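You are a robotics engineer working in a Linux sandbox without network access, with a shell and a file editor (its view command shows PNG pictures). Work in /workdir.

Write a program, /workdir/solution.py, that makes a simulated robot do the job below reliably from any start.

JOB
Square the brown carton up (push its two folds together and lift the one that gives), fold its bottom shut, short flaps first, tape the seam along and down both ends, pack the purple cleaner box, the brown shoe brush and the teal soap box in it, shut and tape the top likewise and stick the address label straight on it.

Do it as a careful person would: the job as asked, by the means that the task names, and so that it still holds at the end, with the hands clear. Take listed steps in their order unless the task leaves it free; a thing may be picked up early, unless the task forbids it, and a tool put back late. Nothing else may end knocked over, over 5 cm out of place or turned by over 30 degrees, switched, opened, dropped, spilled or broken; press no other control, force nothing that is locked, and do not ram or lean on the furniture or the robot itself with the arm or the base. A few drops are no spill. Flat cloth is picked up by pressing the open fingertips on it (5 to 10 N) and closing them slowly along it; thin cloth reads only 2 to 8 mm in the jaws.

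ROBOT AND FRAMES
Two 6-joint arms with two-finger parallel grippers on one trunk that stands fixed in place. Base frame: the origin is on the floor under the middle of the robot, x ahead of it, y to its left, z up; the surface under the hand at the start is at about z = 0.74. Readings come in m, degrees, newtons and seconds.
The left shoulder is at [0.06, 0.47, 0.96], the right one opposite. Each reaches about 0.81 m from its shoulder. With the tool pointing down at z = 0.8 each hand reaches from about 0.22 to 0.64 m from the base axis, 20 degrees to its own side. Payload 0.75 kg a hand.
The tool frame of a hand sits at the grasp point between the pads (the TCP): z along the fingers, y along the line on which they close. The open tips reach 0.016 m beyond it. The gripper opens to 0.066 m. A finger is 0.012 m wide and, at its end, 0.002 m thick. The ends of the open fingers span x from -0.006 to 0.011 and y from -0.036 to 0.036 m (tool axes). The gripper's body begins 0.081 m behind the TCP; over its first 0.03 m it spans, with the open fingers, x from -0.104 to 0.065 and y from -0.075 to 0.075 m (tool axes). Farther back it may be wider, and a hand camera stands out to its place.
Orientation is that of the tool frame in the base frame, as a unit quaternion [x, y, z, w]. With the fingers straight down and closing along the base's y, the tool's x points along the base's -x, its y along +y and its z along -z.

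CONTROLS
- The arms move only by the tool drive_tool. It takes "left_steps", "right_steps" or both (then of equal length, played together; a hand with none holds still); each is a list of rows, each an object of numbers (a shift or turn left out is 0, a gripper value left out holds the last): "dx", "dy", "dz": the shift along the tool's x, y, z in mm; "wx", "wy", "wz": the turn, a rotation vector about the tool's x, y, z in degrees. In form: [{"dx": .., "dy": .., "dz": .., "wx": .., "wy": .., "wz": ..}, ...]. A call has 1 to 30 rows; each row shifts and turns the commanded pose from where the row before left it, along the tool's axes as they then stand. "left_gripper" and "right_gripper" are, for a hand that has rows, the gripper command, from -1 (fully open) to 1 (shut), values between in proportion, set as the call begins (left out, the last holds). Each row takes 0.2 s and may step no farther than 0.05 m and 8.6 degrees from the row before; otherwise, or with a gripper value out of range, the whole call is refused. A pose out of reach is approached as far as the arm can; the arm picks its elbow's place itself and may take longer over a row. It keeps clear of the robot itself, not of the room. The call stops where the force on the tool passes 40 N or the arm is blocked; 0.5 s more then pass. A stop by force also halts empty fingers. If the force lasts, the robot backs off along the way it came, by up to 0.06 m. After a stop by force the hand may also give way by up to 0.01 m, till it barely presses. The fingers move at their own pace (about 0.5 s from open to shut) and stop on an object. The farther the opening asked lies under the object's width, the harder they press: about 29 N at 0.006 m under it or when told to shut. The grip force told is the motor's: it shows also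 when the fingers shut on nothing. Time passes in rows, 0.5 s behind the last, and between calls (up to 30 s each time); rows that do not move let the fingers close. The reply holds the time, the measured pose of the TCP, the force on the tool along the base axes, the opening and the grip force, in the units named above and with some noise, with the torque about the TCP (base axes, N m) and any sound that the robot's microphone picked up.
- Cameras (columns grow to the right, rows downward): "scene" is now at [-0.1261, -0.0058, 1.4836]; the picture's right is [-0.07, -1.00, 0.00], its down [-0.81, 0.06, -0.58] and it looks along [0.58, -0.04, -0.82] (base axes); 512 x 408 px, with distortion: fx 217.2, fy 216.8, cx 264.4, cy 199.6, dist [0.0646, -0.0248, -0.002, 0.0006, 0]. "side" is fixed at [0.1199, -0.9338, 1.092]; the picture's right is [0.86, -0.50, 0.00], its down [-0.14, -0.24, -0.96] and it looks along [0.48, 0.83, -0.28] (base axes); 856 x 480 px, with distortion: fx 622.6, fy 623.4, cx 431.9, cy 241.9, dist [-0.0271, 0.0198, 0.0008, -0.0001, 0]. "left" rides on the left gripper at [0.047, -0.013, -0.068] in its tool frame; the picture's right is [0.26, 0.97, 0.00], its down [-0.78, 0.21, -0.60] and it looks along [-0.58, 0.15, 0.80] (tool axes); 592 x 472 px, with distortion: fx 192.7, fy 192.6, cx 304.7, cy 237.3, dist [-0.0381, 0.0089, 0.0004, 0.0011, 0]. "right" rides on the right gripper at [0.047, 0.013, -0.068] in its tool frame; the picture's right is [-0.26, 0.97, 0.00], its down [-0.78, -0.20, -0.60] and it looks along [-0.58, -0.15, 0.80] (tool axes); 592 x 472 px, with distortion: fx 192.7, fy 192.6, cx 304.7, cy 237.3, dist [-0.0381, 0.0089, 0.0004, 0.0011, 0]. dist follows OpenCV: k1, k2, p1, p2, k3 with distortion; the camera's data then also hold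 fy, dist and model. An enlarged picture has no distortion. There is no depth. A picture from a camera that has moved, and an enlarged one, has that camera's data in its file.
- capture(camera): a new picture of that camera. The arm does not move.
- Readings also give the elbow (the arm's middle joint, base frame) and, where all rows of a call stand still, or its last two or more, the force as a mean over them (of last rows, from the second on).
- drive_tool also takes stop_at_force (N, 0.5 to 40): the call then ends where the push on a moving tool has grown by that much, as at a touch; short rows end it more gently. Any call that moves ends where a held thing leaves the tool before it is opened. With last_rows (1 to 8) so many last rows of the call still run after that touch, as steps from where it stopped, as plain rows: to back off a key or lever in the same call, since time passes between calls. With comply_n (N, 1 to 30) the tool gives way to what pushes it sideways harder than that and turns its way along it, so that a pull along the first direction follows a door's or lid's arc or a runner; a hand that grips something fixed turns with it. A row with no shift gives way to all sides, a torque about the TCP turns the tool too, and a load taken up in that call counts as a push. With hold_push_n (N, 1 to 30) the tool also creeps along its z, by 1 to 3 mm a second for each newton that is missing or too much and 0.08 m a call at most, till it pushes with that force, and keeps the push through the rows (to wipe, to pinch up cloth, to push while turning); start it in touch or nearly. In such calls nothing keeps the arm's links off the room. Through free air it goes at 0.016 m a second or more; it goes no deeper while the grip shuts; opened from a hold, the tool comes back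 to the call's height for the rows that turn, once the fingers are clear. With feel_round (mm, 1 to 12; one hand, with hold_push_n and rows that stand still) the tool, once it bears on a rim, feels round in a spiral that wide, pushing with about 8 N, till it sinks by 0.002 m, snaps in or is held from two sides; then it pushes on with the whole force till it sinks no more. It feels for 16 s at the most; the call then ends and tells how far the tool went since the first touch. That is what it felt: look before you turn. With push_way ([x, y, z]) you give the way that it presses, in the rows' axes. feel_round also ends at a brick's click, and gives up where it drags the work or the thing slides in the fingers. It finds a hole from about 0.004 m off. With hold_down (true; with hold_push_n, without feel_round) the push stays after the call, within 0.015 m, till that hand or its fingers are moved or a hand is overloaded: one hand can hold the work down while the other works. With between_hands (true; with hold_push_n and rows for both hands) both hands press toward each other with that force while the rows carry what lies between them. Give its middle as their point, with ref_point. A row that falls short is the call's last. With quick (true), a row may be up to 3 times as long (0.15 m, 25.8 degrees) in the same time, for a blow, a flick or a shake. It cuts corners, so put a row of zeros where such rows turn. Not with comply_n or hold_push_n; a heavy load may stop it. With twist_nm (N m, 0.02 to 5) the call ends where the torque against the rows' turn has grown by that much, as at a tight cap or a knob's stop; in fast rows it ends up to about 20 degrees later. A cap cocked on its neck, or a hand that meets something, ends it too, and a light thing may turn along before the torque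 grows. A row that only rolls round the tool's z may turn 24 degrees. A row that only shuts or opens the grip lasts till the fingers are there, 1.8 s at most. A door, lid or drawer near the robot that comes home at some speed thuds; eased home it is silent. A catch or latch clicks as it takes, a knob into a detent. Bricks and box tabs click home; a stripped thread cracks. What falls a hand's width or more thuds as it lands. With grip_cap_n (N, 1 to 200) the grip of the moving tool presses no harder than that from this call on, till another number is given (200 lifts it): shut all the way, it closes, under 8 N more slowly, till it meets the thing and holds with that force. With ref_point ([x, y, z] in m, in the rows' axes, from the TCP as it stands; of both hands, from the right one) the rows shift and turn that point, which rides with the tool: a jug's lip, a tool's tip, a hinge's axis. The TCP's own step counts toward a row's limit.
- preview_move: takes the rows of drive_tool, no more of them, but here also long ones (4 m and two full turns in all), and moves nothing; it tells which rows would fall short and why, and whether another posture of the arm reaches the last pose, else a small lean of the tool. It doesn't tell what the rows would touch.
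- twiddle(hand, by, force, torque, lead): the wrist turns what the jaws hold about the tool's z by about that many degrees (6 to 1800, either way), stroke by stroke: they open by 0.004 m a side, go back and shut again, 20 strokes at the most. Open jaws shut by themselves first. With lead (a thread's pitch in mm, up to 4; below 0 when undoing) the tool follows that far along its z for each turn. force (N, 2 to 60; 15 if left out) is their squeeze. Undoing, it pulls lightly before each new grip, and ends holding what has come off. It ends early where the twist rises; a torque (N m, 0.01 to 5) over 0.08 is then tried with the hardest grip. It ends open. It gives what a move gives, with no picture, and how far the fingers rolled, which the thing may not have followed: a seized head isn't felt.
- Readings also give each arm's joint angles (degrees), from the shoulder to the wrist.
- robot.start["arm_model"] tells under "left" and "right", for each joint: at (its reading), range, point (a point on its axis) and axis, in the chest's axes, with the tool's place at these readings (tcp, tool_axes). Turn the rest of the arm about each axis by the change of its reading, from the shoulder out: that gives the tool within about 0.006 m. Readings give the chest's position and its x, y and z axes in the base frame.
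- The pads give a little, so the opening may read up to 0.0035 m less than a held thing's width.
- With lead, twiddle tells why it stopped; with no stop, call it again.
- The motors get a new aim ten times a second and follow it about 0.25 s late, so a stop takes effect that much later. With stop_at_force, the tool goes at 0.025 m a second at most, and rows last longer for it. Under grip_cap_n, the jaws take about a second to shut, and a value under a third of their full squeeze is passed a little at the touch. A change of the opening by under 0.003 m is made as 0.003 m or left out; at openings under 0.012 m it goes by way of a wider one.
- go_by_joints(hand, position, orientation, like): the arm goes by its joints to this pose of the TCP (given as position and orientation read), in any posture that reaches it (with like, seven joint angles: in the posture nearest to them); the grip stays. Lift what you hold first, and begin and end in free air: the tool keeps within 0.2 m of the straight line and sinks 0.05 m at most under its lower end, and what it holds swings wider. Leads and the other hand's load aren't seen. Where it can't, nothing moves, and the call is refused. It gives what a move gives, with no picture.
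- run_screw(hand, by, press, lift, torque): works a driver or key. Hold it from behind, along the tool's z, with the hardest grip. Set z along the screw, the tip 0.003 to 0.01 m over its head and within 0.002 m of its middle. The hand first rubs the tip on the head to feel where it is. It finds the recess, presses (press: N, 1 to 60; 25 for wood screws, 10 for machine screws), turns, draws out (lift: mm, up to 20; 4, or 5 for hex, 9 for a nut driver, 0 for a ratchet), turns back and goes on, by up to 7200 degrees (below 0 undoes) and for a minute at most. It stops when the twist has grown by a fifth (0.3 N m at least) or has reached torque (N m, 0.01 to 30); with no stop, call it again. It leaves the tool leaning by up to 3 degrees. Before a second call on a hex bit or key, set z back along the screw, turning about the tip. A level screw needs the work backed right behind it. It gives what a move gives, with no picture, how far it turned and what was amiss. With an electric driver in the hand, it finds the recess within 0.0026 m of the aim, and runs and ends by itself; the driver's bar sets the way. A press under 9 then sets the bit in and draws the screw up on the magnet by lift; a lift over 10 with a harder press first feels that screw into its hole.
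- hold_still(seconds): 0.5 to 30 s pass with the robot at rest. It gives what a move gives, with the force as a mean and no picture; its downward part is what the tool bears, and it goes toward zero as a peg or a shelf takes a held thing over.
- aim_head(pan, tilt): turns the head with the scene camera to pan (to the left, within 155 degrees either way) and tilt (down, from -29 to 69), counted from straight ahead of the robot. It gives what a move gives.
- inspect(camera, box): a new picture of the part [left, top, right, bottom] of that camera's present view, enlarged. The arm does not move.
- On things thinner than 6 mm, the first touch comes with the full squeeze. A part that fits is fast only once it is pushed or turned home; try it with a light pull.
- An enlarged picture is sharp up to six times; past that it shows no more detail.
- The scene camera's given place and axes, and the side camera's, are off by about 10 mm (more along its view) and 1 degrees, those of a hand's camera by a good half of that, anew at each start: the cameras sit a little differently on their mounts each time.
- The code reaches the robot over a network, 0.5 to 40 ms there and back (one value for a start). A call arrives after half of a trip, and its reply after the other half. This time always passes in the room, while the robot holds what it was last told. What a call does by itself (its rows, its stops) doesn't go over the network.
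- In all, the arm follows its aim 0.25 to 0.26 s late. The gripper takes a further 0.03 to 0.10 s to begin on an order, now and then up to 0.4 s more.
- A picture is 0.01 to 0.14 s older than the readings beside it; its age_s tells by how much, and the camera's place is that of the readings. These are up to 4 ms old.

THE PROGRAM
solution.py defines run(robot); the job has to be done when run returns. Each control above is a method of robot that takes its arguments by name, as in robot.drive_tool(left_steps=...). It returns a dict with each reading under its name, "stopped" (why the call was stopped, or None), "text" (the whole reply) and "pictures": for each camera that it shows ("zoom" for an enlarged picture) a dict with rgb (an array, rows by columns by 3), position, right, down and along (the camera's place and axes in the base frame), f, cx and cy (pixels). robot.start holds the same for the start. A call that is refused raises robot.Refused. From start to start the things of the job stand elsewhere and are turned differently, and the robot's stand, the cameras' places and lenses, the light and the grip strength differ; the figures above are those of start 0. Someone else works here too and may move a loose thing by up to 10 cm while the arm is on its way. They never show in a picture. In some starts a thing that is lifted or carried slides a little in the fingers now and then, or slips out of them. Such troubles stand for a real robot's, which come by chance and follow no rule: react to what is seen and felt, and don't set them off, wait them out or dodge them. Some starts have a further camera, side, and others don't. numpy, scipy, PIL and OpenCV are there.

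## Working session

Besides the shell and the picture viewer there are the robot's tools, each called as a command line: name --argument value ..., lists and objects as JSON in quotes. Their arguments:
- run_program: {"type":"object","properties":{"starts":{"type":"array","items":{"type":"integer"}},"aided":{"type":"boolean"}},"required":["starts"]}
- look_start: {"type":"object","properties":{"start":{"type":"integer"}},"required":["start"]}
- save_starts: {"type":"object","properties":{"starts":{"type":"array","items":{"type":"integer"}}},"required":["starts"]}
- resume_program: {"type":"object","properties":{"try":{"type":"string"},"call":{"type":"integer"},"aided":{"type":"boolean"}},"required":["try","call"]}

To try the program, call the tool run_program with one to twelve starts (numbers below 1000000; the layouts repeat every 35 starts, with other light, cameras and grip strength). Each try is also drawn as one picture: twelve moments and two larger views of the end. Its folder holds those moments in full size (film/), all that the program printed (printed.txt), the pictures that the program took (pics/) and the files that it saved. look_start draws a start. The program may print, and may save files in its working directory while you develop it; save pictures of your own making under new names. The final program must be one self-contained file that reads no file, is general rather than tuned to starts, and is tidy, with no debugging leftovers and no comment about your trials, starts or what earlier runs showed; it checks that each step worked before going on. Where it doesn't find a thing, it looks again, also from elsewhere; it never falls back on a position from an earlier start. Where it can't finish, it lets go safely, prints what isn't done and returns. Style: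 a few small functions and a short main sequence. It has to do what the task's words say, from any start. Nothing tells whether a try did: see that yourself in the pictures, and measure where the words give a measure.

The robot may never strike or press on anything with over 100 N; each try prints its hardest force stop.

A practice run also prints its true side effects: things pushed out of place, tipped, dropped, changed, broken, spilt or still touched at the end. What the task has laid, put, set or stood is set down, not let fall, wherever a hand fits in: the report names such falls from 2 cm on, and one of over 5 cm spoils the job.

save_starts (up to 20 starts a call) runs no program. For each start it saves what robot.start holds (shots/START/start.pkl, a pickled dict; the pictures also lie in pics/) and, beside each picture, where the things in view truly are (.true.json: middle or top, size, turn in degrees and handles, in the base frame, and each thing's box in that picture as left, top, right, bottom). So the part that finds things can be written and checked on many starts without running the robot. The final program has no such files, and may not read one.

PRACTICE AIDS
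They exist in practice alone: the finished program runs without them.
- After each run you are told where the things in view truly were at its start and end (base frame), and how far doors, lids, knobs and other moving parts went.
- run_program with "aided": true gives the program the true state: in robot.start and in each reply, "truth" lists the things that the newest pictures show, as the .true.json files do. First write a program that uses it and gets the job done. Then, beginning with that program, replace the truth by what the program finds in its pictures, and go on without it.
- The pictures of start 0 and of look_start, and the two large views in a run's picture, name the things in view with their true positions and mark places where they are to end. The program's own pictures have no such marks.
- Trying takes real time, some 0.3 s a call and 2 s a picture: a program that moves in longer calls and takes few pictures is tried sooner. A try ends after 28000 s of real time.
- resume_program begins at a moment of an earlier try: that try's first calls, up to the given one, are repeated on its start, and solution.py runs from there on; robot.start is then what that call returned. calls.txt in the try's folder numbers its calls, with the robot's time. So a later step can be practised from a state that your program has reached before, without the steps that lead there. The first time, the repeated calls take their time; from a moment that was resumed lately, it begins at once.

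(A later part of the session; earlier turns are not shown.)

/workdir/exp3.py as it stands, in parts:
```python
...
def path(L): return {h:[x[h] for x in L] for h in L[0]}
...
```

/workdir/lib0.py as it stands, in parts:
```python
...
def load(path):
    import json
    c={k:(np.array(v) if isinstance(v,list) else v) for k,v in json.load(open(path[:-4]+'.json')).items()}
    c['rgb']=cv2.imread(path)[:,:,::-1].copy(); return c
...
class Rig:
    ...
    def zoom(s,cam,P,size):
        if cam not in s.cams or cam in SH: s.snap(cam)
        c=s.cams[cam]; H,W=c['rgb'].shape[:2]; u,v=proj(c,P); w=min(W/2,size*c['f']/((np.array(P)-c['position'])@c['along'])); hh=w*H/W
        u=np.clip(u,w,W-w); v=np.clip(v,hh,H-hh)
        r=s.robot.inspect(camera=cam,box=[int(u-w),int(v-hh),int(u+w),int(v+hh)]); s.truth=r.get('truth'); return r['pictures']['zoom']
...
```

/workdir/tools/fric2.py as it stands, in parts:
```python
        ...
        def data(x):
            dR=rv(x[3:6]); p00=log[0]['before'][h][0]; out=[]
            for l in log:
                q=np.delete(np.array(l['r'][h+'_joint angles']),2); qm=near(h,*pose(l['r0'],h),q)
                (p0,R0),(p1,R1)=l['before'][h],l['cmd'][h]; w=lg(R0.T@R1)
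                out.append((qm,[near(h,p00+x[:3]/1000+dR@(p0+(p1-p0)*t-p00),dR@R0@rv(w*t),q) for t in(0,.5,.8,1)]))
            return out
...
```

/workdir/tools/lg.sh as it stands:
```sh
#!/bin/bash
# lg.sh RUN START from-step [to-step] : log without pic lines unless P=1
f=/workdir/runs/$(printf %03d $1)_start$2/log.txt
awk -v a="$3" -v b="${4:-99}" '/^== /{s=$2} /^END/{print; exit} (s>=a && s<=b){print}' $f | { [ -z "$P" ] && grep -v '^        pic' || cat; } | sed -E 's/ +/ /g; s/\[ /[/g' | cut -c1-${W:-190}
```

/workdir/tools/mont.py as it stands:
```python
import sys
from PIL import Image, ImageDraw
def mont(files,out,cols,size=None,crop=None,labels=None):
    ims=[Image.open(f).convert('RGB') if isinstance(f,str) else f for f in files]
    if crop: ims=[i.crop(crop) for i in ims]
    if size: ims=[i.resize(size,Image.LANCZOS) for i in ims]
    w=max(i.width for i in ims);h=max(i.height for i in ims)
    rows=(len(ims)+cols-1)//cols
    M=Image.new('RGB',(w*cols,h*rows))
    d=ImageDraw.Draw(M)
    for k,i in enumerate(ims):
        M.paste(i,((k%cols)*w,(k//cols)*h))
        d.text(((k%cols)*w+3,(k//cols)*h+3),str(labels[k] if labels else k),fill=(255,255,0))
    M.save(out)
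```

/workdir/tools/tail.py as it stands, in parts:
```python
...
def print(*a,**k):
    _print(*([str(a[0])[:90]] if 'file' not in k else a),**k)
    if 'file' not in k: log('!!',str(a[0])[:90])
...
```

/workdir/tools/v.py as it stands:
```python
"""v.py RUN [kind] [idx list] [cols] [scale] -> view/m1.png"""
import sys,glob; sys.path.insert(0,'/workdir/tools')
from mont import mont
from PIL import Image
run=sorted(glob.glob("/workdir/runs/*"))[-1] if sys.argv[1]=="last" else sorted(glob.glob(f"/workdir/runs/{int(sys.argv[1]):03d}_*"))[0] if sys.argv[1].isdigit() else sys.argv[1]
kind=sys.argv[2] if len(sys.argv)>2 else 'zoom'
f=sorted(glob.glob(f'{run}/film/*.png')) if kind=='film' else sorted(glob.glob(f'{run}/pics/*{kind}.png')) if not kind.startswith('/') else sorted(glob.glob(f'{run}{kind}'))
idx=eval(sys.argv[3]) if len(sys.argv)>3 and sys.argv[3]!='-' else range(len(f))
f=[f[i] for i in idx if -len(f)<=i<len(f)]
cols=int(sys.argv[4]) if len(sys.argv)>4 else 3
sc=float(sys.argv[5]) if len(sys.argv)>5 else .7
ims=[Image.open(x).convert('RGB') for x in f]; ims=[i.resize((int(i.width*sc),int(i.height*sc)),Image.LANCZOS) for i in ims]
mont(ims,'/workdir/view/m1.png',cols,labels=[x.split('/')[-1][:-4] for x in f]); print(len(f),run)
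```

```bash
cd /workdir/tools && P=1 ./lg.sh 78 13 12 14 | grep -v ' d1 ' | head -150; python v.py /workdir/runs/078_start13 zoom "[151,152,161,163,166,168,170,172,174]" 3 .7
```

```text
== 12 crease_top after call 441 t=536.7 real 689
 442 540.1 crease_top:2 d14 L[1 0 2] w0 F14 R[-1 0 -1] w0 F17 
 pic162 c[0.347 -0.042 0.787] yaw-15.6 uz0.00 vz1.00 th87 bt-47 fb90 ft-48 lb90 rb90
 find pic163 crease_top:2 carton (0.350 -0.042 -16) near0 far-1 left-44 right-48 err[3 0 0] | c[0.347 -0.042 0.787] yaw-15.6 uz0.00 vz1.00 th87 bt-47 fb90 ft-48 lb90 rb90 0.2s
 445 541.4 crease_top:4 d3 L[-2 2 0] w0 F6 R[3 1 -4] w0 F5 
 pic164 c[0.347 -0.042 0.787] yaw-15.6 uz0.00 vz1.00 th87 bt-47 fb90 ft-48 lb90 rb90
 449 546.3 crease_top:5 d14 L[3 -2 5] w0 F8 R[-2 -4 6] w0 F15 
 pic165 c[0.35 -0.044 0.787] yaw-16.6 uz-0.00 vz1.00 th87 bb90 fb90 ft-48 lb90 lt117 rb90 rt116
 451 552.8 crease_top:6 h0 
 452 554.4 crease_top:7 d5 L[2 2 3] w0 F7 R[-3 -4 5] w0 F7 
 pic166 c[0.35 -0.044 0.787] yaw-16.7 uz0.00 vz1.00 th87 bt-47 fb90 ft-48 lb90 lt69 rb90 rt70
 find pic167 crease_top:8 carton (0.353 -0.043 -17) near68 far68 left-44 right-48 err[3 1 0] | c[0.35 -0.044 0.787] yaw-16.7 uz0.00 vz1.00 th87 bt-47 fb90 ft-48 lb90 lt69 rb90 rt70 0.2s
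== 13 seal_top after call 454 t=554.4 real 709
 find pic168 shut_top:2 carton (0.353 -0.044 -17) near68 far68 left-45 right-46 err[3 0 0] | c[0.35 -0.044 0.787] yaw-16.7 uz0.00 vz1.00 th87 bt-47 fb90 ft-48 lb90 lt69 rb90 rt70 0.1s
 456 555.8 shut_top:3 d3 L[4 0 3] w0 F13 R[-4 -2 4] w0 F15 
 pic169 c[0.35 -0.044 0.787] yaw-16.7 uz0.00 vz1.00 th87 bt-47 fb90 ft-48 lb90 lt69 rb90 rt70
 458 559.6 shut_top:4 d16 L[1 -1 -2] w66 F11 
 pic170 c[0.35 -0.044 0.787] yaw-16.7 uz-0.00 vz1.00 th87 bb90 bt-47 fb90 ft-48 lb90 lt69 rt70
 460 565.1 shut_top:5 d25 R[-3 -4 -1] w66 F6 
 pic171 c[0.35 -0.044 0.787] yaw-16.7 uz-0.00 vz1.00 th87 bb90 bt-47 fb90 ft-48 lb90 lt69 rt70
 find pic172 shut_top:5 carton (0.355 -0.044 -16) near68 far68 left-45 right-46 err[5 1 0] | c[0.35 -0.044 0.787] yaw-16.7 uz-0.00 vz1.00 th87 bb90 bt-47 fb90 ft-48 lb90 lt69 rt70 0.1s
 463 566.5 shut_top:6 d3 L[-1 1 0] w66 F6 R[-1 -3 0] w66 F5 
 pic173 c[0.35 -0.044 0.787] yaw-16.7 uz0.00 vz1.00 th87 bb90 bt-47 fb90 ft-48 lb90 lt69 rb90 rt70
 467 569.8 shut_top:7 d7 R[3 -2 3] w66 F9 
 pic174 c[0.348 -0.044 0.787] yaw-16.7 uz0.00 vz1.00 th87 bb90 bt-47 fb90 ft-48 lb90 lt100 rb90 rt99
 469 573.6 shut_top:8 d16 L[4 2 9] w66 F15 
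 pic175 c[0.348 -0.045 0.787] yaw-16.9 uz0.00 vz1.00 th87 bb90 bt40 fb90 ft-48 lb90 lt102 rb90 rt100
 471 575.8 shut_top:9 d8 R[-1 0 2] w66 F11 
 pic176 c[0.348 -0.045 0.787] yaw-16.9 uz0.00 vz1.00 th87 bb90 bt42 ft-48 lb90 lt83 rb90 rt88
 473 582.4 shut_top:10 d30 R[-1 53 2] w66 F10 
 pic177 c[0.348 -0.045 0.787] yaw-16.9 uz0.00 vz1.00 th87 bb90 bt42 ft-48 lb90 lt84 rb90 rt88
 475 586.3 shut_top:10 d17 R[1 -1 0] w66 F9 
 pic178 c[0.348 -0.045 0.787] yaw-16.9 uz0.00 vz1.00 th87 bb90 bt43 ft-48 lb90 lt84 rb90 rt88
 477 587.7 shut_top:11 d4 R[-2 0 -1] w66 F5 
 pic179 c[0.348 -0.045 0.787] yaw-16.9 uz0.00 vz1.00 th87 bb90 bt43 ft-48 lb90 lt84 rb90 rt88
 479 590.8 shut_top:12 d13 R[2 -1 6] w66 F11 
 pic180 c[0.35 -0.043 0.787] yaw-16.0 uz0.00 vz1.00 th89 bb90 bt42 fb90 ft49 lb90 lt88 rb90 rt87
 481 592.7 hold_shut:3 d6 L[4 -4 16] w66 F15 R[4 4 15] w66 F21 
 pic181 c[0.35 -0.043 0.787] yaw-16.0 uz0.00 vz1.00 th89 bb90 bt87 fb90 ft90 lb90 lt90 rb90 rt90
 483 598.2 hold_shut:6 h0 
 484 600.0 hold_shut:7 d6 R[0 -2 0] w66 F12 
 pic182 c[0.35 -0.043 0.787] yaw-15.9 uz0.00 vz1.00 th89 bb90 bt90 fb90 ft52 lb90 lt90 rb90 rt90
 find pic183 hold_shut:8 carton (0.353 -0.042 -16) right52 err[3 1 0] | c[0.35 -0.043 0.787] yaw-15.9 uz0.00 vz1.00 th89 bb90 bt90 fb90 ft52 lb90 lt90 rb90 rt90 0.1s
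 487 605.3 take_gun:2 d23 R[1 -1 -2] w55 F10 
 find pic184 take_gun:2 tape gun (0.435 -0.481 9) 0.1s
 489 606.2 take_gun:3 d2 R[1 -1 -1] w55 F5 
 490 607.4 take_gun:4 d3 R[-2 -3 -4] w55 F5 
 493 610.1 take_gun:5 d4 R[1 2 1] w55 F11 
 496 613.0 take_gun:6 d3 R[2 -1 2] w22 F16 
 497 615.8 take_gun:8 d11 R[-1 -3 -5] w22 F12 
 find pic185 tape:4 carton (0.353 -0.042 -16) right52 err[4 1 0] | c[0.35 -0.042 0.787] yaw-15.9 uz0.00 vz1.00 th89 bb90 bt90 ft52 lb90 lt90 rb90 rt90 0.1s
 gun cap19 sag47 skew-0 roller[0.143 0.031 0.127] [-6 -3 10]
 500 622.7 tack:2 d30 R[116 -224 -91] w22 F18 
 pic186 c[0.35 -0.042 0.787] yaw-15.9 uz0.00 vz1.00 th89 bb90 bt90 ft52 lb90 lt90 rb90 rt90
 502 626.5 tack:2 d16 R[2 0 -6] w22 F10 
 pic187 c[0.35 -0.042 0.787] yaw-15.9 uz0.00 vz1.00 th89 bb90 bt90 ft52 lb90 lt90 rb90 rt90
!! seal_top: the tape gun does not sit right in the hand
!! While letting go: the tape gun does not sit right in the hand
 506 628.4 let_go:11 d3 L[3 -3 13] w66 F11 R[0 0 9] w37 F4 
 507 629.5 let_go:11 d3 L[2 3 3] w66 F15 R[0 -4 4] w37 F6 
 508 631.3 let_go:11 d6 L[2 6 1] w66 F8 R[0 -4 5] w37 F6 
 509 632.7 let_go:11 g0 L[-104 221 3] w66 F11 
 510 634.5 let_go:11 g0 R[-138 -266 -150] w37 F10 
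 find pic188 shut_top:2 carton (0.354 -0.038 -16) right52 err[3 -1 0] | c[0.351 -0.037 0.787] yaw-15.5 uz-0.00 vz1.00 th89 bb90 bt53 fb90 ft50 lt88 rt88 0.1s
 512 635.7 shut_top:3 d3 L[-1 -1 0] w66 F11 R[-1 1 0] w37 F7 
 pic189 c[0.351 -0.037 0.787] yaw-15.5 uz-0.00 vz1.00 th89 bt53 ft50 lt88 rt88
 514 638.3 shut_top:4 d10 L[1 2 -3] w66 F12 
 pic190 c[0.351 -0.037 0.787] yaw-15.4 uz-0.00 vz1.00 th89 bb90 bt53 lt88 rt88
 516 644.9 shut_top:5 d30 R[-34 -154 72] w66 F10 
 pic191 c[0.35 -0.037 0.787] yaw-15.4 uz0.00 vz1.00 th89 bt53 fb90 ft50 lt88 rt88
 518 649.8 shut_top:5 d22 R[0 -2 -1] w66 F14 
 pic192 c[0.35 -0.036 0.787] yaw-15.4 uz-0.00 vz1.00 th89 bb90 bt53 fb90 ft63 lb90 lt88 rt88
 find pic193 shut_top:5 carton (0.355 -0.038 -16) right52 err[5 -1 0] | c[0.35 -0.036 0.787] yaw-15.4 uz-0.00 vz1.00 th89 bb90 bt53 fb90 ft63 lb90 lt88 rt88 0.1s
 521 651.1 shut_top:6 d3 L[-2 0 -2] w66 F5 R[0 2 2] w66 F9 
 pic194 c[0.35 -0.036 0.787] yaw-15.4 uz0.00 vz1.00 th89 bb90 bt53 fb90 ft88 lb90 lt90 rb90 rt90
 525 654.7 shut_top:7 d7 R[8 10 47] w65 F4 stopped in row 7 (right hand): at 40 N
 pic195 c[0.36 -0.027 0.787] yaw-14.9 uz0.00 vz1.00 th89 bb90 bt53 fb90 ft90 lb90 lt90 rb90 rt90
!! seal_top: stopped in row 7 (right hand): the force on the tool passed its limit at 40 N (t
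 527 655.9 let_go:11 d3 L[1 2 -1] w66 F3 R[0 -1 0] w65 F3 
 528 657.0 let_go:11 d3 L[0 2 -10] w66 F7 R[-4 -2 -2] w66 F14 
!! While letting go: the right arm does not reach
 529 658.7 let_go:11 g0 L[-142 81 154] w66 F13 
 530 661.9 let_go:11 g0 R[-70 -298 130] w66 F11 
!! Not done: shut and tape the top; stick the label on
END 531 661.9 c[0.356 -0.026 0.787] yaw-15.2 uz0.00 vz1.00 th89 bb90 bt53 ft52 lt88 rb90 rt88
9 /workdir/runs/078_start13
```

View /workdir/view/m1.png

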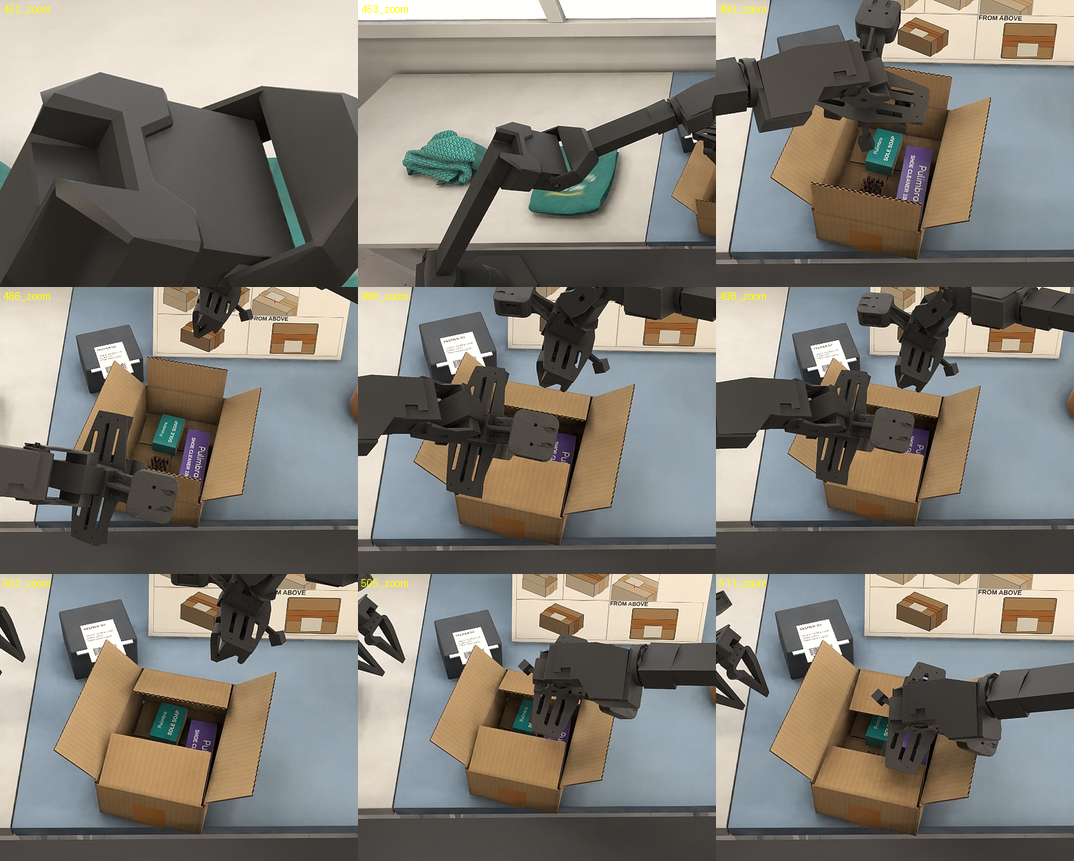

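```bash
cd /workdir/tools && ls ../runs/078_start13/pics | tail -30 | tr '\n' ' '; python - <<'E'
import glob,sys
sys.path.insert(0,'.')
from mont import mont
from PIL import Image
r='/workdir/runs/078_start13/pics/'
f=sorted(glob.glob(r+'*right.png'))[-4:]+[sorted(glob.glob(r+'*zoom.png'))[i] for i in (184,186,187,188,-1)]
mont([Image.open(x).convert('RGB').resize((444,354)) for x in f],'/workdir/view/m1.png',3,labels=[x.split('/')[-1] for x in f])
E
```

```text
543_zoom.json 543_zoom.png 544_right.json 544_right.png 546_zoom.json 546_zoom.png 548_zoom.json 548_zoom.png 549_right.json 549_right.png 550_right.json 550_right.png 556_zoom.json 556_zoom.png 558_zoom.json 558_zoom.png 561_zoom.json 561_zoom.png 563_zoom.json 563_zoom.png 565_zoom.json 565_zoom.png 566_zoom.json 566_zoom.png 568_zoom.json 568_zoom.png 572_zoom.json 572_zoom.png 577_zoom.json 577_zoom.png 
```

View /workdir/view/m1.png

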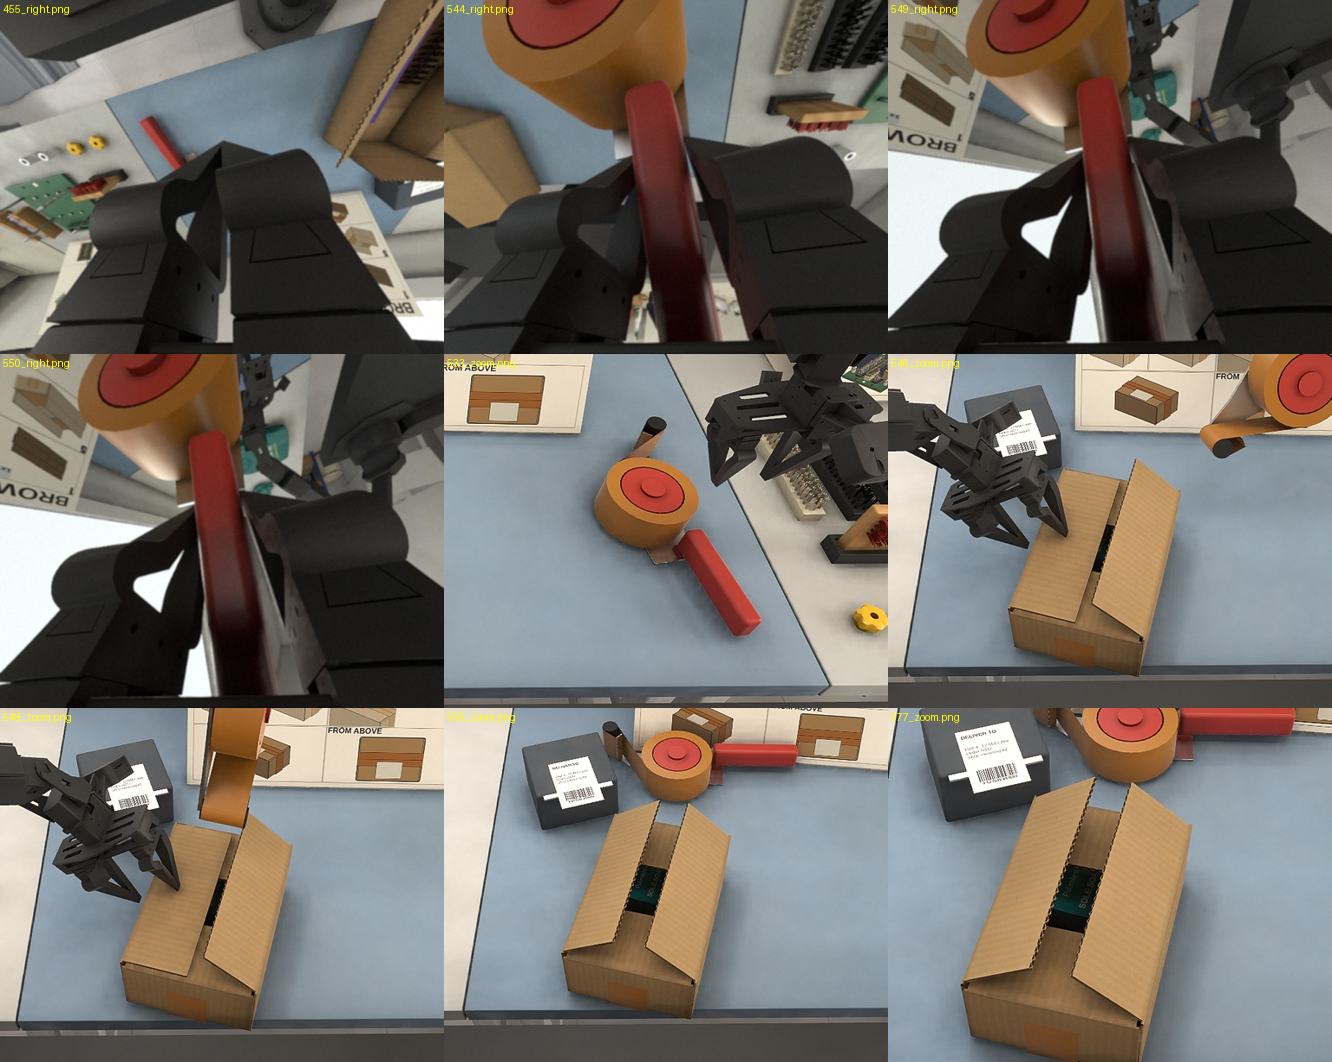

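```bash
cd /workdir/tools && P=1 ./lg.sh 78 22 6 6 | head -14;  P=1 ./lg.sh 78 13 6 6 | sed -n 8,11p; ./lg.sh 78 22 10 11 | head -20; python - <<'E'
import glob,sys
sys.path.insert(0,'.')
from mont import mont
from PIL import Image
z=lambda s:sorted(glob.glob(f'/workdir/runs/078_start{s}/pics/*zoom.png'))
f=[z(13)[i] for i in (61,62,65)]+[z(22)[i] for i in (-5,-4,-2)]
mont([Image.open(x).convert('RGB').resize((444,354)) for x in f],'/workdir/view/m1.png',3,labels=[x.split('/')[-1] for x in f])
E
```

```text
== 6 seal_bottom after call 180 t=236.4 real 256
 181 237.8 shut_bottom:2 d3 L[5 0 4] w66 F17 R[-1 0 3] w66 F17 
 182 243.3 shut_bottom:3 d25 L[1 2 0] w66 F6 R[1 -2 1] w66 F11 
 find pic61 shut_bottom:3 carton (0.358 -0.085 -20) left1 right0 err[9 3 0] | c[0.349 -0.088 0.861] yaw-20.2 uz0.00 vz-1.00 th88 lb96 rb96 0.1s
 184 244.9 shut_bottom:4 d4 L[3 2 0] w66 F5 R[1 -3 -3] w66 F6 
 185 245.7 shut_bottom:4 d1 L[1 -1 0] w66 F6 R[-3 1 -4] w66 F7 
 186 246.4 shut_bottom:4 d1 R[-1 1 1] w66 F9 
 187 248.7 shut_bottom:5 d9 L[13 8 6] w65 F23 R[1 0 5] w66 F19 
 188 250.4 hold_shut:3 d6 L[10 -2 32] w66 F21 R[5 5 15] w66 F20 
 pic62 c[0.348 -0.098 0.861] yaw-20.6 uz0.00 vz-1.00 th87 bb49 fb90 lb96 rb96
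!! seal_bottom: the long flaps do not shut
 190 251.6 let_go:11 d3 L[10 -3 29] w66 F21 R[5 5 15] w66 F18 
 191 252.8 let_go:11 d3 L[-1 1 4] w66 F15 R[2 1 7] w66 F12 
 192 254.1 let_go:11 d4 L[1 1 3] w66 F8 R[1 0 5] w66 F9 
 176 239.2 shut_bottom:5 d9 L[11 1 15] w66 F15 R[3 2 8] w66 F11 
 177 241.0 hold_shut:3 d6 L[7 -6 27] w66 F19 R[3 5 15] w66 F17 
 pic62 c[0.35 -0.095 0.861] yaw-21.3 uz0.00 vz-1.00 th88 bb65 fb90 ft8 lb96 rb96
!! seal_bottom: the long flaps do not shut
== 10 pack after call 368 t=457.2 real 581
 FIND FAILED pic134 Brush(x=np.float64(0.5550000000000004), y=np.float64(0.5200000000000002), yaw=-90, size=(0.104, 0.04, 0.033), colours=(8,), name='shoe brush') | c[0.349 -0.066 0.787] yaw
!! pack: the shoe brush is not to be seen
 373 459.1 let_go:11 d3 L[-2 -1 2] w65 F12 R[-4 -5 1] w15 F4 
 374 460.4 let_go:11 d3 L[-6 1 2] w65 F26 R[-1 -2 0] w15 F9 
 375 461.5 let_go:11 d3 L[-6 1 -1] w65 F27 R[0 -2 1] w15 F8 
 376 463.4 let_go:11 g0 L[-40 334 2] w65 F13 
 377 464.2 let_go:11 g0 R[-17 8 -5] w15 F12 
 FIND FAILED pic136 Brush(x=np.float64(0.5550000000000004), y=np.float64(0.5200000000000002), yaw=-90, size=(0.104, 0.04, 0.033), colours=(8,), name='shoe brush') | c[0.349 -0.066 0.787] yaw
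!! pack: the shoe brush is not to be seen
 382 466.7 let_go:11 d3 L[2 -2 -8] w65 F4 R[2 0 -6] w30 F11 
 383 467.8 let_go:11 d3 L[0 2 -5] w65 F13 R[-1 0 -3] w30 F12 
 384 468.7 let_go:11 d2 L[0 2 -4] w65 F13 R[-1 -1 -2] w30 F12 
 385 469.6 let_go:11 g0 L[1 1 -40] w65 F6 
 386 470.5 let_go:11 g0 R[0 0 -39] w30 F7 
!! Not done: pack the shoe brush; pack the soap box; fold the short top flaps; shut and tape 
END 387 470.5 c[0.349 -0.066 0.787] yaw-18.3 uz-0.00 vz1.00 th88 bt-48 fb90 ft-50
```

View /workdir/view/m1.png

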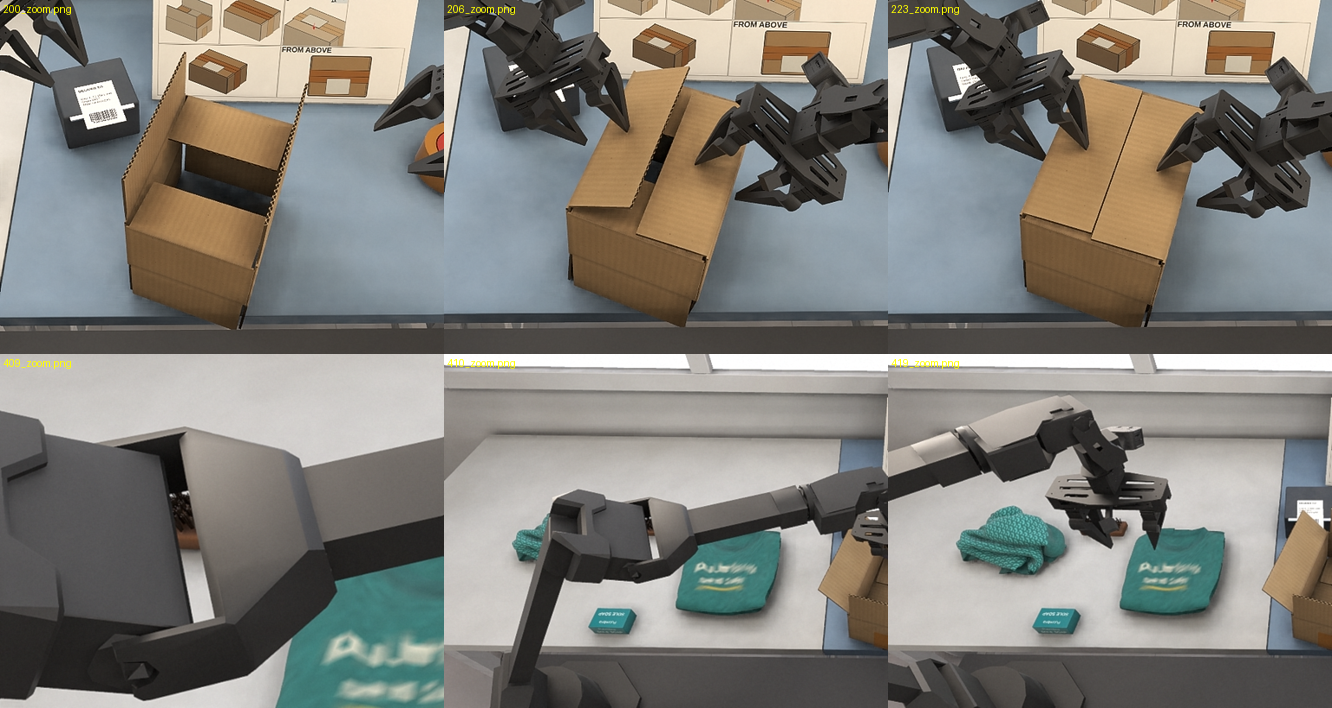

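```bash
cd /workdir/tools && ./lg.sh 78 5 3 3 | head -16;  ./lg.sh 78 6 3 3 | head -24; ./lg.sh 78 13 3 3; ./lg.sh 78 22 3 3; grep -h ^fix ../runs/078*/log.txt; ls ../runs/078_start5 ../runs/078_start5/film; cat ../src/f_calibrate.py
```

```text
== 3 stand_up after call 139 t=186.7 real 189
 140 188.2 stand_up:7 d4 L[0 1 -2] w0 F8 R[1 -1 0] w66 F9 
 141 192.4 stand_up:8 d18 L[-2 -1 -1] w40 F7 R[0 -2 -1] w40 F5 
 find pic55 stand_up:8 carton (0.345 0.032 -89) shear92 err[-4 -3 0] | c[0.349 0.037 0.819] yaw-87.8 uz0.00 vz-0.00 th92 0.1s
 143 194.1 stand_up:9 d5 L[0 0 -1] w40 F6 R[-2 -3 1] w40 F7 
 144 194.8 stand_up:9 d1 R[-1 -2 -4] w40 F13 
 145 195.6 stand_up:9 d1 L[0 0 -1] w40 F12 R[1 0 -3] w40 F6 
 146 197.3 stand_up:10 d6 L[-1 1 0] w40 F11 R[2 1 -1] w40 F12 
 147 198.2 stand_up:10 d1 R[0 1 -1] w40 F6 
 148 198.9 stand_up:10 d1 R[0 1 -2] w40 F14 
 149 200.2 stand_up:11 d3 L[1 2 -1] w8 F10 R[2 -2 -2] w5 F8 
!! stand_up: the jaws did not close on the thing
 150 202.4 let_go:11 d3 L[2 3 -1] w23 F5 R[0 -1 -2] w20 F8 
 151 203.6 let_go:11 d3 L[0 -1 3] w23 F12 R[0 0 2] w20 F15 
 152 205.4 let_go:11 d6 L[-2 3 3] w23 F8 R[-1 -1 0] w20 F8 
 153 206.9 let_go:11 g0 L[57 128 5] w23 F11 
== 3 stand_up after call 137 t=175.2 real 178
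 138 176.7 stand_up:7 d4 L[0 2 1] w0 F8 R[1 -3 0] w66 F8 
 139 181.2 stand_up:8 d20 L[-1 0 -1] w40 F5 R[1 -1 -1] w40 F13 
 find pic56 stand_up:8 carton (0.443 -0.089 -88) shear90 err[0 3 0] | c[0.443 -0.092 0.819] yaw-89.0 uz0.00 vz0.00 th92 0.1s
 141 182.8 stand_up:9 d5 L[-2 1 0] w40 F5 R[-1 0 -1] w40 F5 
 142 184.6 stand_up:10 d6 L[1 1 -1] w40 F11 R[2 -2 -1] w40 F11 
 143 185.3 stand_up:10 d1 R[1 0 -1] w40 F7 
 144 186.7 stand_up:11 d3 L[6 4 0] w4 F13 R[5 -5 -1] w4 F9 
 145 190.4 stand_up:15 d15 L[4 6 -1] w3 F28 R[4 -8 -3] w3 F29 
 146 191.1 stand_up:15 d1 L[4 6 -2] w3 F23 R[3 -5 -3] w3 F11 
 147 191.8 stand_up:15 d1 L[4 5 -3] w4 F26 R[3 -4 -1] w4 F15 
 148 193.5 stand_up:16 d6 L[2 3 6] w4 F24 R[3 -4 2] w4 F27 
 149 195.5 stand_up:18 d3 L[5 9 6] w40 F10 R[-6 9 4] w40 F28 out of reach, approached as far as the arm can: row 1 (row 1: the arm can't take that pose from this posture; short by 0.0 m and 
!! stand_up: a pose is out of reach
 150 196.8 let_go:11 d3 L[0 0 0] w55 F7 R[0 0 -1] w55 F17 
 151 198.2 let_go:11 d4 L[-12 -16 13] w55 F7 R[-2 -1 11] w55 F7 
 152 199.2 let_go:11 d2 L[-12 -16 9] w55 F8 R[-2 -2 13] w55 F27 
 153 201.3 let_go:11 g0 L[-152 146 2] w55 F12 
 154 203.4 let_go:11 g0 R[-142 -242 4] w55 F12 
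 155 204.3 stand_up:7 d2 L[1 0 -4] w55 F7 R[0 1 -5] w55 F7 
 156 207.1 stand_up:8 d11 L[-1 0 -3] w40 F12 R[-1 0 -3] w40 F6 
 FIND FAILED pic58 Sleeve(x=0.4426250000000002, y=-0.089875, yaw=-88.3125, size=(0, 0, 0), colours=(3,), name='carton', shear=90.5) | c[0.421 0.002 0.861] yaw-92.0 uz0.00 vz-1.00 th90 
!! stand_up: the carton is not to be seen
 161 210.2 let_go:11 d3 L[0 -3 -1] w55 F3 R[-2 1 -3] w55 F3 
== 3 stand_up after call 127 t=164.0 real 173
 128 165.4 stand_up:7 d4 L[3 0 -1] w0 F7 R[0 -4 1] w66 F7 
 129 169.6 stand_up:8 d18 L[-1 1 0] w40 F12 R[0 -1 0] w40 F11 
 find pic54 stand_up:8 carton (0.346 -0.075 -82) shear92 err[2 4 0] | c[0.344 -0.077 0.819] yaw-80.9 uz-0.00 vz0.00 th92 0.1s
 131 171.2 stand_up:9 d5 L[-2 1 -2] w40 F5 R[-3 -1 -3] w40 F5 
 132 171.9 stand_up:9 d1 L[-1 1 -3] w40 F9 R[-2 0 -3] w40 F8 
 133 172.6 stand_up:9 d1 L[0 0 -2] w40 F8 R[0 -1 -1] w40 F6 
 134 174.3 stand_up:10 d6 L[0 0 1] w40 F5 R[1 1 2] w40 F9 
 135 175.1 stand_up:10 d1 R[1 1 2] w40 F3 
 136 175.8 stand_up:10 d1 R[0 -1 -1] w40 F5 
 137 177.1 stand_up:11 d3 L[0 1 -2] w6 F7 R[3 -5 -1] w5 F7 
 138 180.6 stand_up:15 d15 L[3 5 -3] w4 F22 R[5 -10 -6] w4 F19 
 139 181.3 stand_up:15 d1 L[3 4 -2] w5 F28 R[6 -6 0] w5 F19 
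 140 182.1 stand_up:15 d1 L[3 4 -2] w6 F10 R[3 -2 2] w5 F12 
 141 183.8 stand_up:16 d6 L[1 1 9] w6 F16 R[2 -3 3] w6 F14 
 142 185.2 stand_up:18 d3 L[-2 -6 3] w40 F4 R[-4 8 1] w40 F5 
 143 186.7 stand_up:19 d5 L[-7 -5 9] w40 F7 R[-6 8 7] w40 F6 
 find pic55 stand_up:20 carton (0.337 0.001 -92) near4 far0 left3 right-0 err[8 2 0] | c[0.329 -0.001 0.861] yaw-89.5 uz-0.00 vz-1.00 th87 0.2s
END 531 661.9 c[0.356 -0.026 0.787] yaw-15.2 uz0.00 vz1.00 th89 bb90 bt53 ft52 lt88 rb90 rt88
== 3 stand_up after call 137 t=172.6 real 180
 138 174.0 stand_up:7 d4 L[0 0 0] w0 F9 R[-3 -2 -1] w66 F9 
 139 177.9 stand_up:8 d17 L[-1 1 -1] w40 F17 R[-1 -1 0] w40 F10 
 find pic54 stand_up:8 carton (0.350 -0.119 -89) shear98 err[8 -3 0] | c[0.341 -0.106 0.819] yaw-88.3 uz0.00 vz0.00 th92 0.1s
 141 179.6 stand_up:9 d5 L[-2 0 1] w40 F6 R[-1 -2 -1] w40 F6 
 142 180.3 stand_up:9 d1 R[-2 -1 -2] w40 F8 
 143 181.0 stand_up:9 d1 R[0 -1 -1] w40 F10 
 144 182.7 stand_up:10 d6 L[-1 1 0] w40 F15 R[2 1 0] w40 F10 
 145 183.4 stand_up:10 d1 R[2 0 -1] w40 F5 
 146 184.2 stand_up:10 d1 R[-1 2 0] w40 F12 
 147 185.5 stand_up:11 d3 L[5 3 -1] w5 F13 R[1 -3 -1] w6 F3 
 148 189.1 stand_up:15 d15 L[2 7 -4] w4 F26 R[0 -6 -3] w4 F24 
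 149 189.8 stand_up:15 d1 L[3 5 -1] w4 F29 R[1 -6 -1] w5 F26 
 150 190.5 stand_up:15 d1 L[4 3 0] w5 F14 R[2 -3 -1] w7 F30 
 151 192.2 stand_up:16 d6 L[2 4 2] w6 F16 R[2 1 7] w8 F19 
 152 193.5 stand_up:18 d3 L[-4 -9 3] w40 F3 R[-2 10 4] w40 F6 
 153 195.1 stand_up:19 d5 L[-6 -10 6] w40 F8 R[-7 9 7] w40 F8 
 find pic55 stand_up:20 carton (0.352 -0.006 -90) near0 far4 left4 right0 err[13 0 0] | c[0.34 -0.006 0.861] yaw-89.1 uz0.00 vz-1.00 th90 0.2s
END 387 470.5 c[0.349 -0.066 0.787] yaw-18.3 uz-0.00 vz1.00 th88 bt-48 fb90 ft-50
fix [ 7.717 -8.054  1.07   0.27  -0.906 -1.285] [ 1.676 -0.227 -0.092 -2.808 -2.418  1.37 ] [-1.787 -0.891 -0.116  3.547  1.301  2.16 ] [ 0.043  0.013 -0.074] edge 0.24500000000000008
fix [ 0.703  2.517  4.014 -0.638 -0.165  0.432] [ 0.036 -0.052 -0.718 -0.231 -0.317 -1.036] [-0.861 -0.498 -0.348  2.325 -1.008  2.974] [ 0.04   0.013 -0.059] edge 0.24500000000000008
fix [-9.544 10.062  3.149  0.101  0.357 -0.587] [ 0.564  0.168  0.214  0.733 -2.389  0.105] [-0.248 -0.367  0.378 -0.818  1.194  5.311] [ 0.053  0.014 -0.071] edge 0.23300000000000007
fix [12.422 -0.545 -1.382  0.48   0.419 -0.081] [ 0.137  0.437 -0.412 -0.01  -0.788 -4.367] [ 0.232 -0.381  0.278 -0.755 -0.854  0.518] [ 0.055  0.01  -0.063] edge 0.3380000000000002
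../runs/078_start5:
calls.txt
data.pkl
film
film.png
finds.pkl
log.txt
pics
printed.txt
solution.py
states.pkl

../runs/078_start5/film:
00_0s.png
01_14s.png
02_26s.png
03_54s.png
04_65s.png
05_84s.png
06_100s.png
07_120s.png
08_135s.png
09_163s.png
10_194s.png
11_226s.png


# ------------------------------------------------------------------ calibration

SHOWN = [   # fingertip x, y, z and the tool's azimuth, tilt and roll for the left hand; the right one mirrors it
    (.27, .20, .93, -120, 85, -45), (.36, .09, .90, -100, 55, 0), (.28, .09, .91, -100, 30, 75),
    (.24, .15, 1.04, 180, 15, -45), (.39, .21, .90, 140, 30, 150), (.40, .15, .90, 180, 20, -165),
    (.26, .10, 1.03, -150, 20, -150), (.30, .22, .91, -70, 40, -105), (.25, .20, 1.0, -10, 85, 150)]
SPREAD = np.r_[.007, .007, .01, 1, 1, 1, (1, 1, 1, 2.5, 1.5, 3.5) * 2]    # of the camera's and the joints' errors


def shown_pose(hand, x, y, z, azimuth, tilt, roll):
    toward = heading(SIDE[hand] * azimuth)[0]
    return by_tip(vec(x, SIDE[hand] * y, z), frame(tilted(toward, tilt), -toward) @ rot_z(SIDE[hand] * roll))


def errors_from(sightings):
    """The errors of the head camera and of the joints that best explain where the fingertips were seen."""
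    def misses(x):
        errors = x * SPREAD
        offsets, result = {LEFT: errors[6:12], RIGHT: errors[12:]}, []
        for hand, joints, tip, pixel, view in sightings:
            p, R = forward(hand, joints + offsets[hand])
            result.append((view.corrected(errors[:6]).project(p + R @ tip) - pixel) / view.scale(p) / .001)
        return np.concatenate(result)

    x = np.zeros(len(SPREAD))
    for softness in (20, 5, 2, 2):
        weights = np.repeat(1 / np.sqrt(1 + (misses(x).reshape(-1, 2) ** 2).sum(1) / softness ** 2), 2)
        x = least_squares(lambda x: np.r_[misses(x) * weights, x], x, method="lm", max_nfev=80).x
    return x * SPREAD


def calibrate_mount(eyes, hand):
    """Finds how a hand's camera sits, from where it sees the fingertips."""
    view, (p, R) = eyes.from_hand(hand), eyes.rig.pose(hand)
    tips = fingertips(view, (p, R), .015)
    if len(tips) == 2:
        def misses(by):
            return np.concatenate([view.project(p + R @ (tip - by)) - pixel for tip, pixel in tips] + [by / .005])

        eyes.mount[hand] = shifted(eyes.mount[hand], least_squares(misses, np.zeros(3)).x)


def calibrate(rig, eyes):
    """Shows the open fingertips to the head camera in some postures and corrects the camera and the arms."""
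    sightings = []
    for place in SHOWN:
        rig.swing({hand: shown_pose(hand, *place) for hand in SIDE})
        for hand, arm in rig.arms.items():
            view = eyes.look(rig.pose(hand)[0], .12)
            sightings += [(hand, arm.reading(rig.reply), tip, pixel, view)
                          for tip, pixel in fingertips(view, rig.pose(hand), .035)]
    if len(sightings) < 12:
        raise Failed("the fingertips are not to be seen")
    errors = errors_from(sightings)
    eyes.fix = errors[:6]
    for arm, offset in zip(rig.arms.values(), (errors[6:12], errors[12:])):
        arm.joints, arm.offset = arm.joints + offset - arm.offset, offset
```

```bash
cd /workdir/tools && python - <<'E'
import pickle,numpy as np
np.set_printoptions(precision=0,suppress=True,linewidth=200)
for s,rng in ((6,(144,145,148,149,150,151)),(13,(137,141,142,143))):
    f=open(f'/workdir/runs/078_start{s}/data.pkl','rb')
    while True:
        try: d=pickle.load(f)
        except EOFError: break
        if d[0] in rng: print(s,d[0],d[1],d[2],'goal',d[5],'cmd',d[8],'read',d[9],'F',np.array(d[10]))
E
grep -n "out of reach" ../runs/078_start6/log.txt | cut -c100-400; sed -n 175,183p ../runs/078_start6/calls.txt | cut -c1-300
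```

```text
6 144 stand_up:11 left goal [ 73.  34. 101. -76.  45. 123.] cmd [ 73.  34. 100. -76.  45. 124.] read [ 72.  34. 101. -76.  45. 124.] F [-3. 11.  5.]
6 144 stand_up:11 right goal [  59.   16.  141. -117.   37.  153.] cmd [  59.   16.  140. -117.   38.  153.] read [  58.   16.  141. -116.   38.  154.] F [-1. -5.  7.]
6 145 stand_up:15 left goal [ 35.  43.  40.  28. 113.  41.] cmd [ 35.  43.  39.  28. 114.  41.] read [ 35.  43.  40.  27. 114.  42.] F [-21.  18.  -7.]
6 145 stand_up:15 right goal [ 35.  44.  39.  29. 113.  36.] cmd [ 35.  43.  39.  29. 114.  37.] read [ 35.  44.  39.  28. 114.  37.] F [-22. -18.  -8.]
6 148 stand_up:16 left goal [ 35.  42.  46.  27. 108.  38.] cmd [ 36.  39.  47.  28. 107.  36.] read [ 35.  41.  46.  27. 109.  38.] F [22. -7.  7.]
6 148 stand_up:16 right goal [ 35.  43.  45.  28. 108.  33.] cmd [ 36.  40.  45.  29. 108.  32.] read [ 35.  43.  45.  28. 109.  34.] F [26.  6.  6.]
6 149 stand_up:18 left goal [ 35.  42.  46.  27. 108.  38.] cmd [ 36.  39.  47.  28. 107.  36.] read [ 34.  41.  46.  26. 109.  39.] F [ 8. -4.  3.]
6 149 stand_up:18 right goal [ 35.  43.  45.  28. 108.  33.] cmd [ 36.  40.  45.  29. 108.  32.] read [ 36.  43.  45.  29. 108.  32.] F [23. 16.  3.]
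6 150 let_go:11 left goal [ 34.  41.  46.  26. 109.  39.] cmd [ 34.  40.  46.  26. 109.  39.] read [ 34.  41.  46.  26. 109.  39.] F [ 6. -3.  3.]
6 150 let_go:11 right goal [ 36.  43.  45.  29. 108.  32.] cmd [ 36.  41.  45.  29. 108.  32.] read [ 36.  43.  46.  29. 108.  32.] F [14.  9.  1.]
6 151 let_go:11 left goal [ 32.  40.  40.  28. 111.  40.] cmd [ 32.  37.  40.  28. 111.  41.] read [ 34.  42.  36.  29. 113.  44.] F [-4.  2. -6.]
6 151 let_go:11 right goal [ 33.  41.  41.  30. 109.  33.] cmd [ 33.  38.  40.  31. 110.  33.] read [ 34.  40.  41.  30. 110.  33.] F [-1.  1. -6.]
13 137 stand_up:11 left goal [ 80.  29. 102. -43.  49.  99.] cmd [ 80.  29. 102. -43.  49. 100.] read [ 80.  29. 102. -43.  49. 101.] F [-1.  1.  7.]
13 137 stand_up:11 right goal [ 66.   5. 144. -84.  18. 108.] cmd [ 66.   5. 144. -85.  18. 109.] read [ 66.   5. 144. -85.  19. 110.] F [ 1. -4.  5.]
13 141 stand_up:16 left goal [ 36.  35.  67.  41. 110.  26.] cmd [ 37.  35.  67.  43. 109.  24.] read [ 36.  35.  66.  42. 111.  26.] F [ 6.  6. 13.]
13 141 stand_up:16 right goal [ 40.  36.  67.  35. 106.  25.] cmd [ 41.  36.  67.  37. 105.  23.] read [ 39.  36.  67.  35. 107.  26.] F [ 3. -9. 10.]
13 142 stand_up:18 left goal [ 36.  35.  67.  41. 110.  26.] cmd [ 37.  35.  67.  43. 109.  24.] read [ 37.  35.  67.  42. 109.  23.] F [-2.  3.  2.]
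13 142 stand_up:18 right goal [ 40.  36.  67.  35. 106.  25.] cmd [ 41.  36.  67.  37. 105.  23.] read [ 41.  36.  67.  36. 106.  24.] F [3. 1. 4.]
13 143 stand_up:19 left goal [ 36.  33.  57.  45. 119.  34.] cmd [ 37.  31.  55.  47. 119.  33.] read [ 37.  32.  57.  46. 119.  33.] F [-2.  1. -7.]
13 143 stand_up:19 right goal [ 40.  34.  57.  38. 115.  34.] cmd [ 41.  31.  55.  40. 115.  32.] read [ 41.  34.  56.  40. 115.  32.] F [-1.  1. -6.]
hed as far as the arm can: row 1 (row 1: the arm can't take that pose from this posture; short by 0.0 m and 6.0 degrees) 
```

```bash
cd /workdir/runs/078_start6; wc -l calls.txt; grep -n -i "reach" calls.txt | cut -c1-400; tail -22 calls.txt | head -8 | cut -c1-250; grep -h "out of reach" /workdir/runs/*/log.txt | sed -E 's/.*out of reach/out of reach/' | sed -E 's/[0-9]+(\.[0-9]+)?/N/g' | cut -c1-170 | sort | uniq -c | sort -rn | head; grep "can't take that pose" /workdir/runs/*/log.txt | cut -c14-330 | head -12; nproc
```

```text
166 calls.txt
145 190.4 s drive_tool
146 191.1 s drive_tool
147 191.8 s drive_tool
148 193.5 s drive_tool
149 195.5 s drive_tool
150 196.8 s drive_tool
151 198.2 s drive_tool
152 199.2 s drive_tool
     11 out of reach
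      3 out of reach, approached as far as the arm can: row N (row N: the arm would meet the robot's body; short by N m and N degrees) 
      1 out of reach, approached as far as the arm can: row N (row N: the arm can't take that pose from this posture; short by N m and N degrees) 
/078_start6/log.txt: 149  195.5 stand_up:18          d3  L[5 9 6] w40 F10 R[-6  9  4] w40 F28 out of reach, approached as far as the arm can: row 1 (row 1: the arm can't take that pose from this posture; short by 0.0 m and 6.0 degrees) 
2
```

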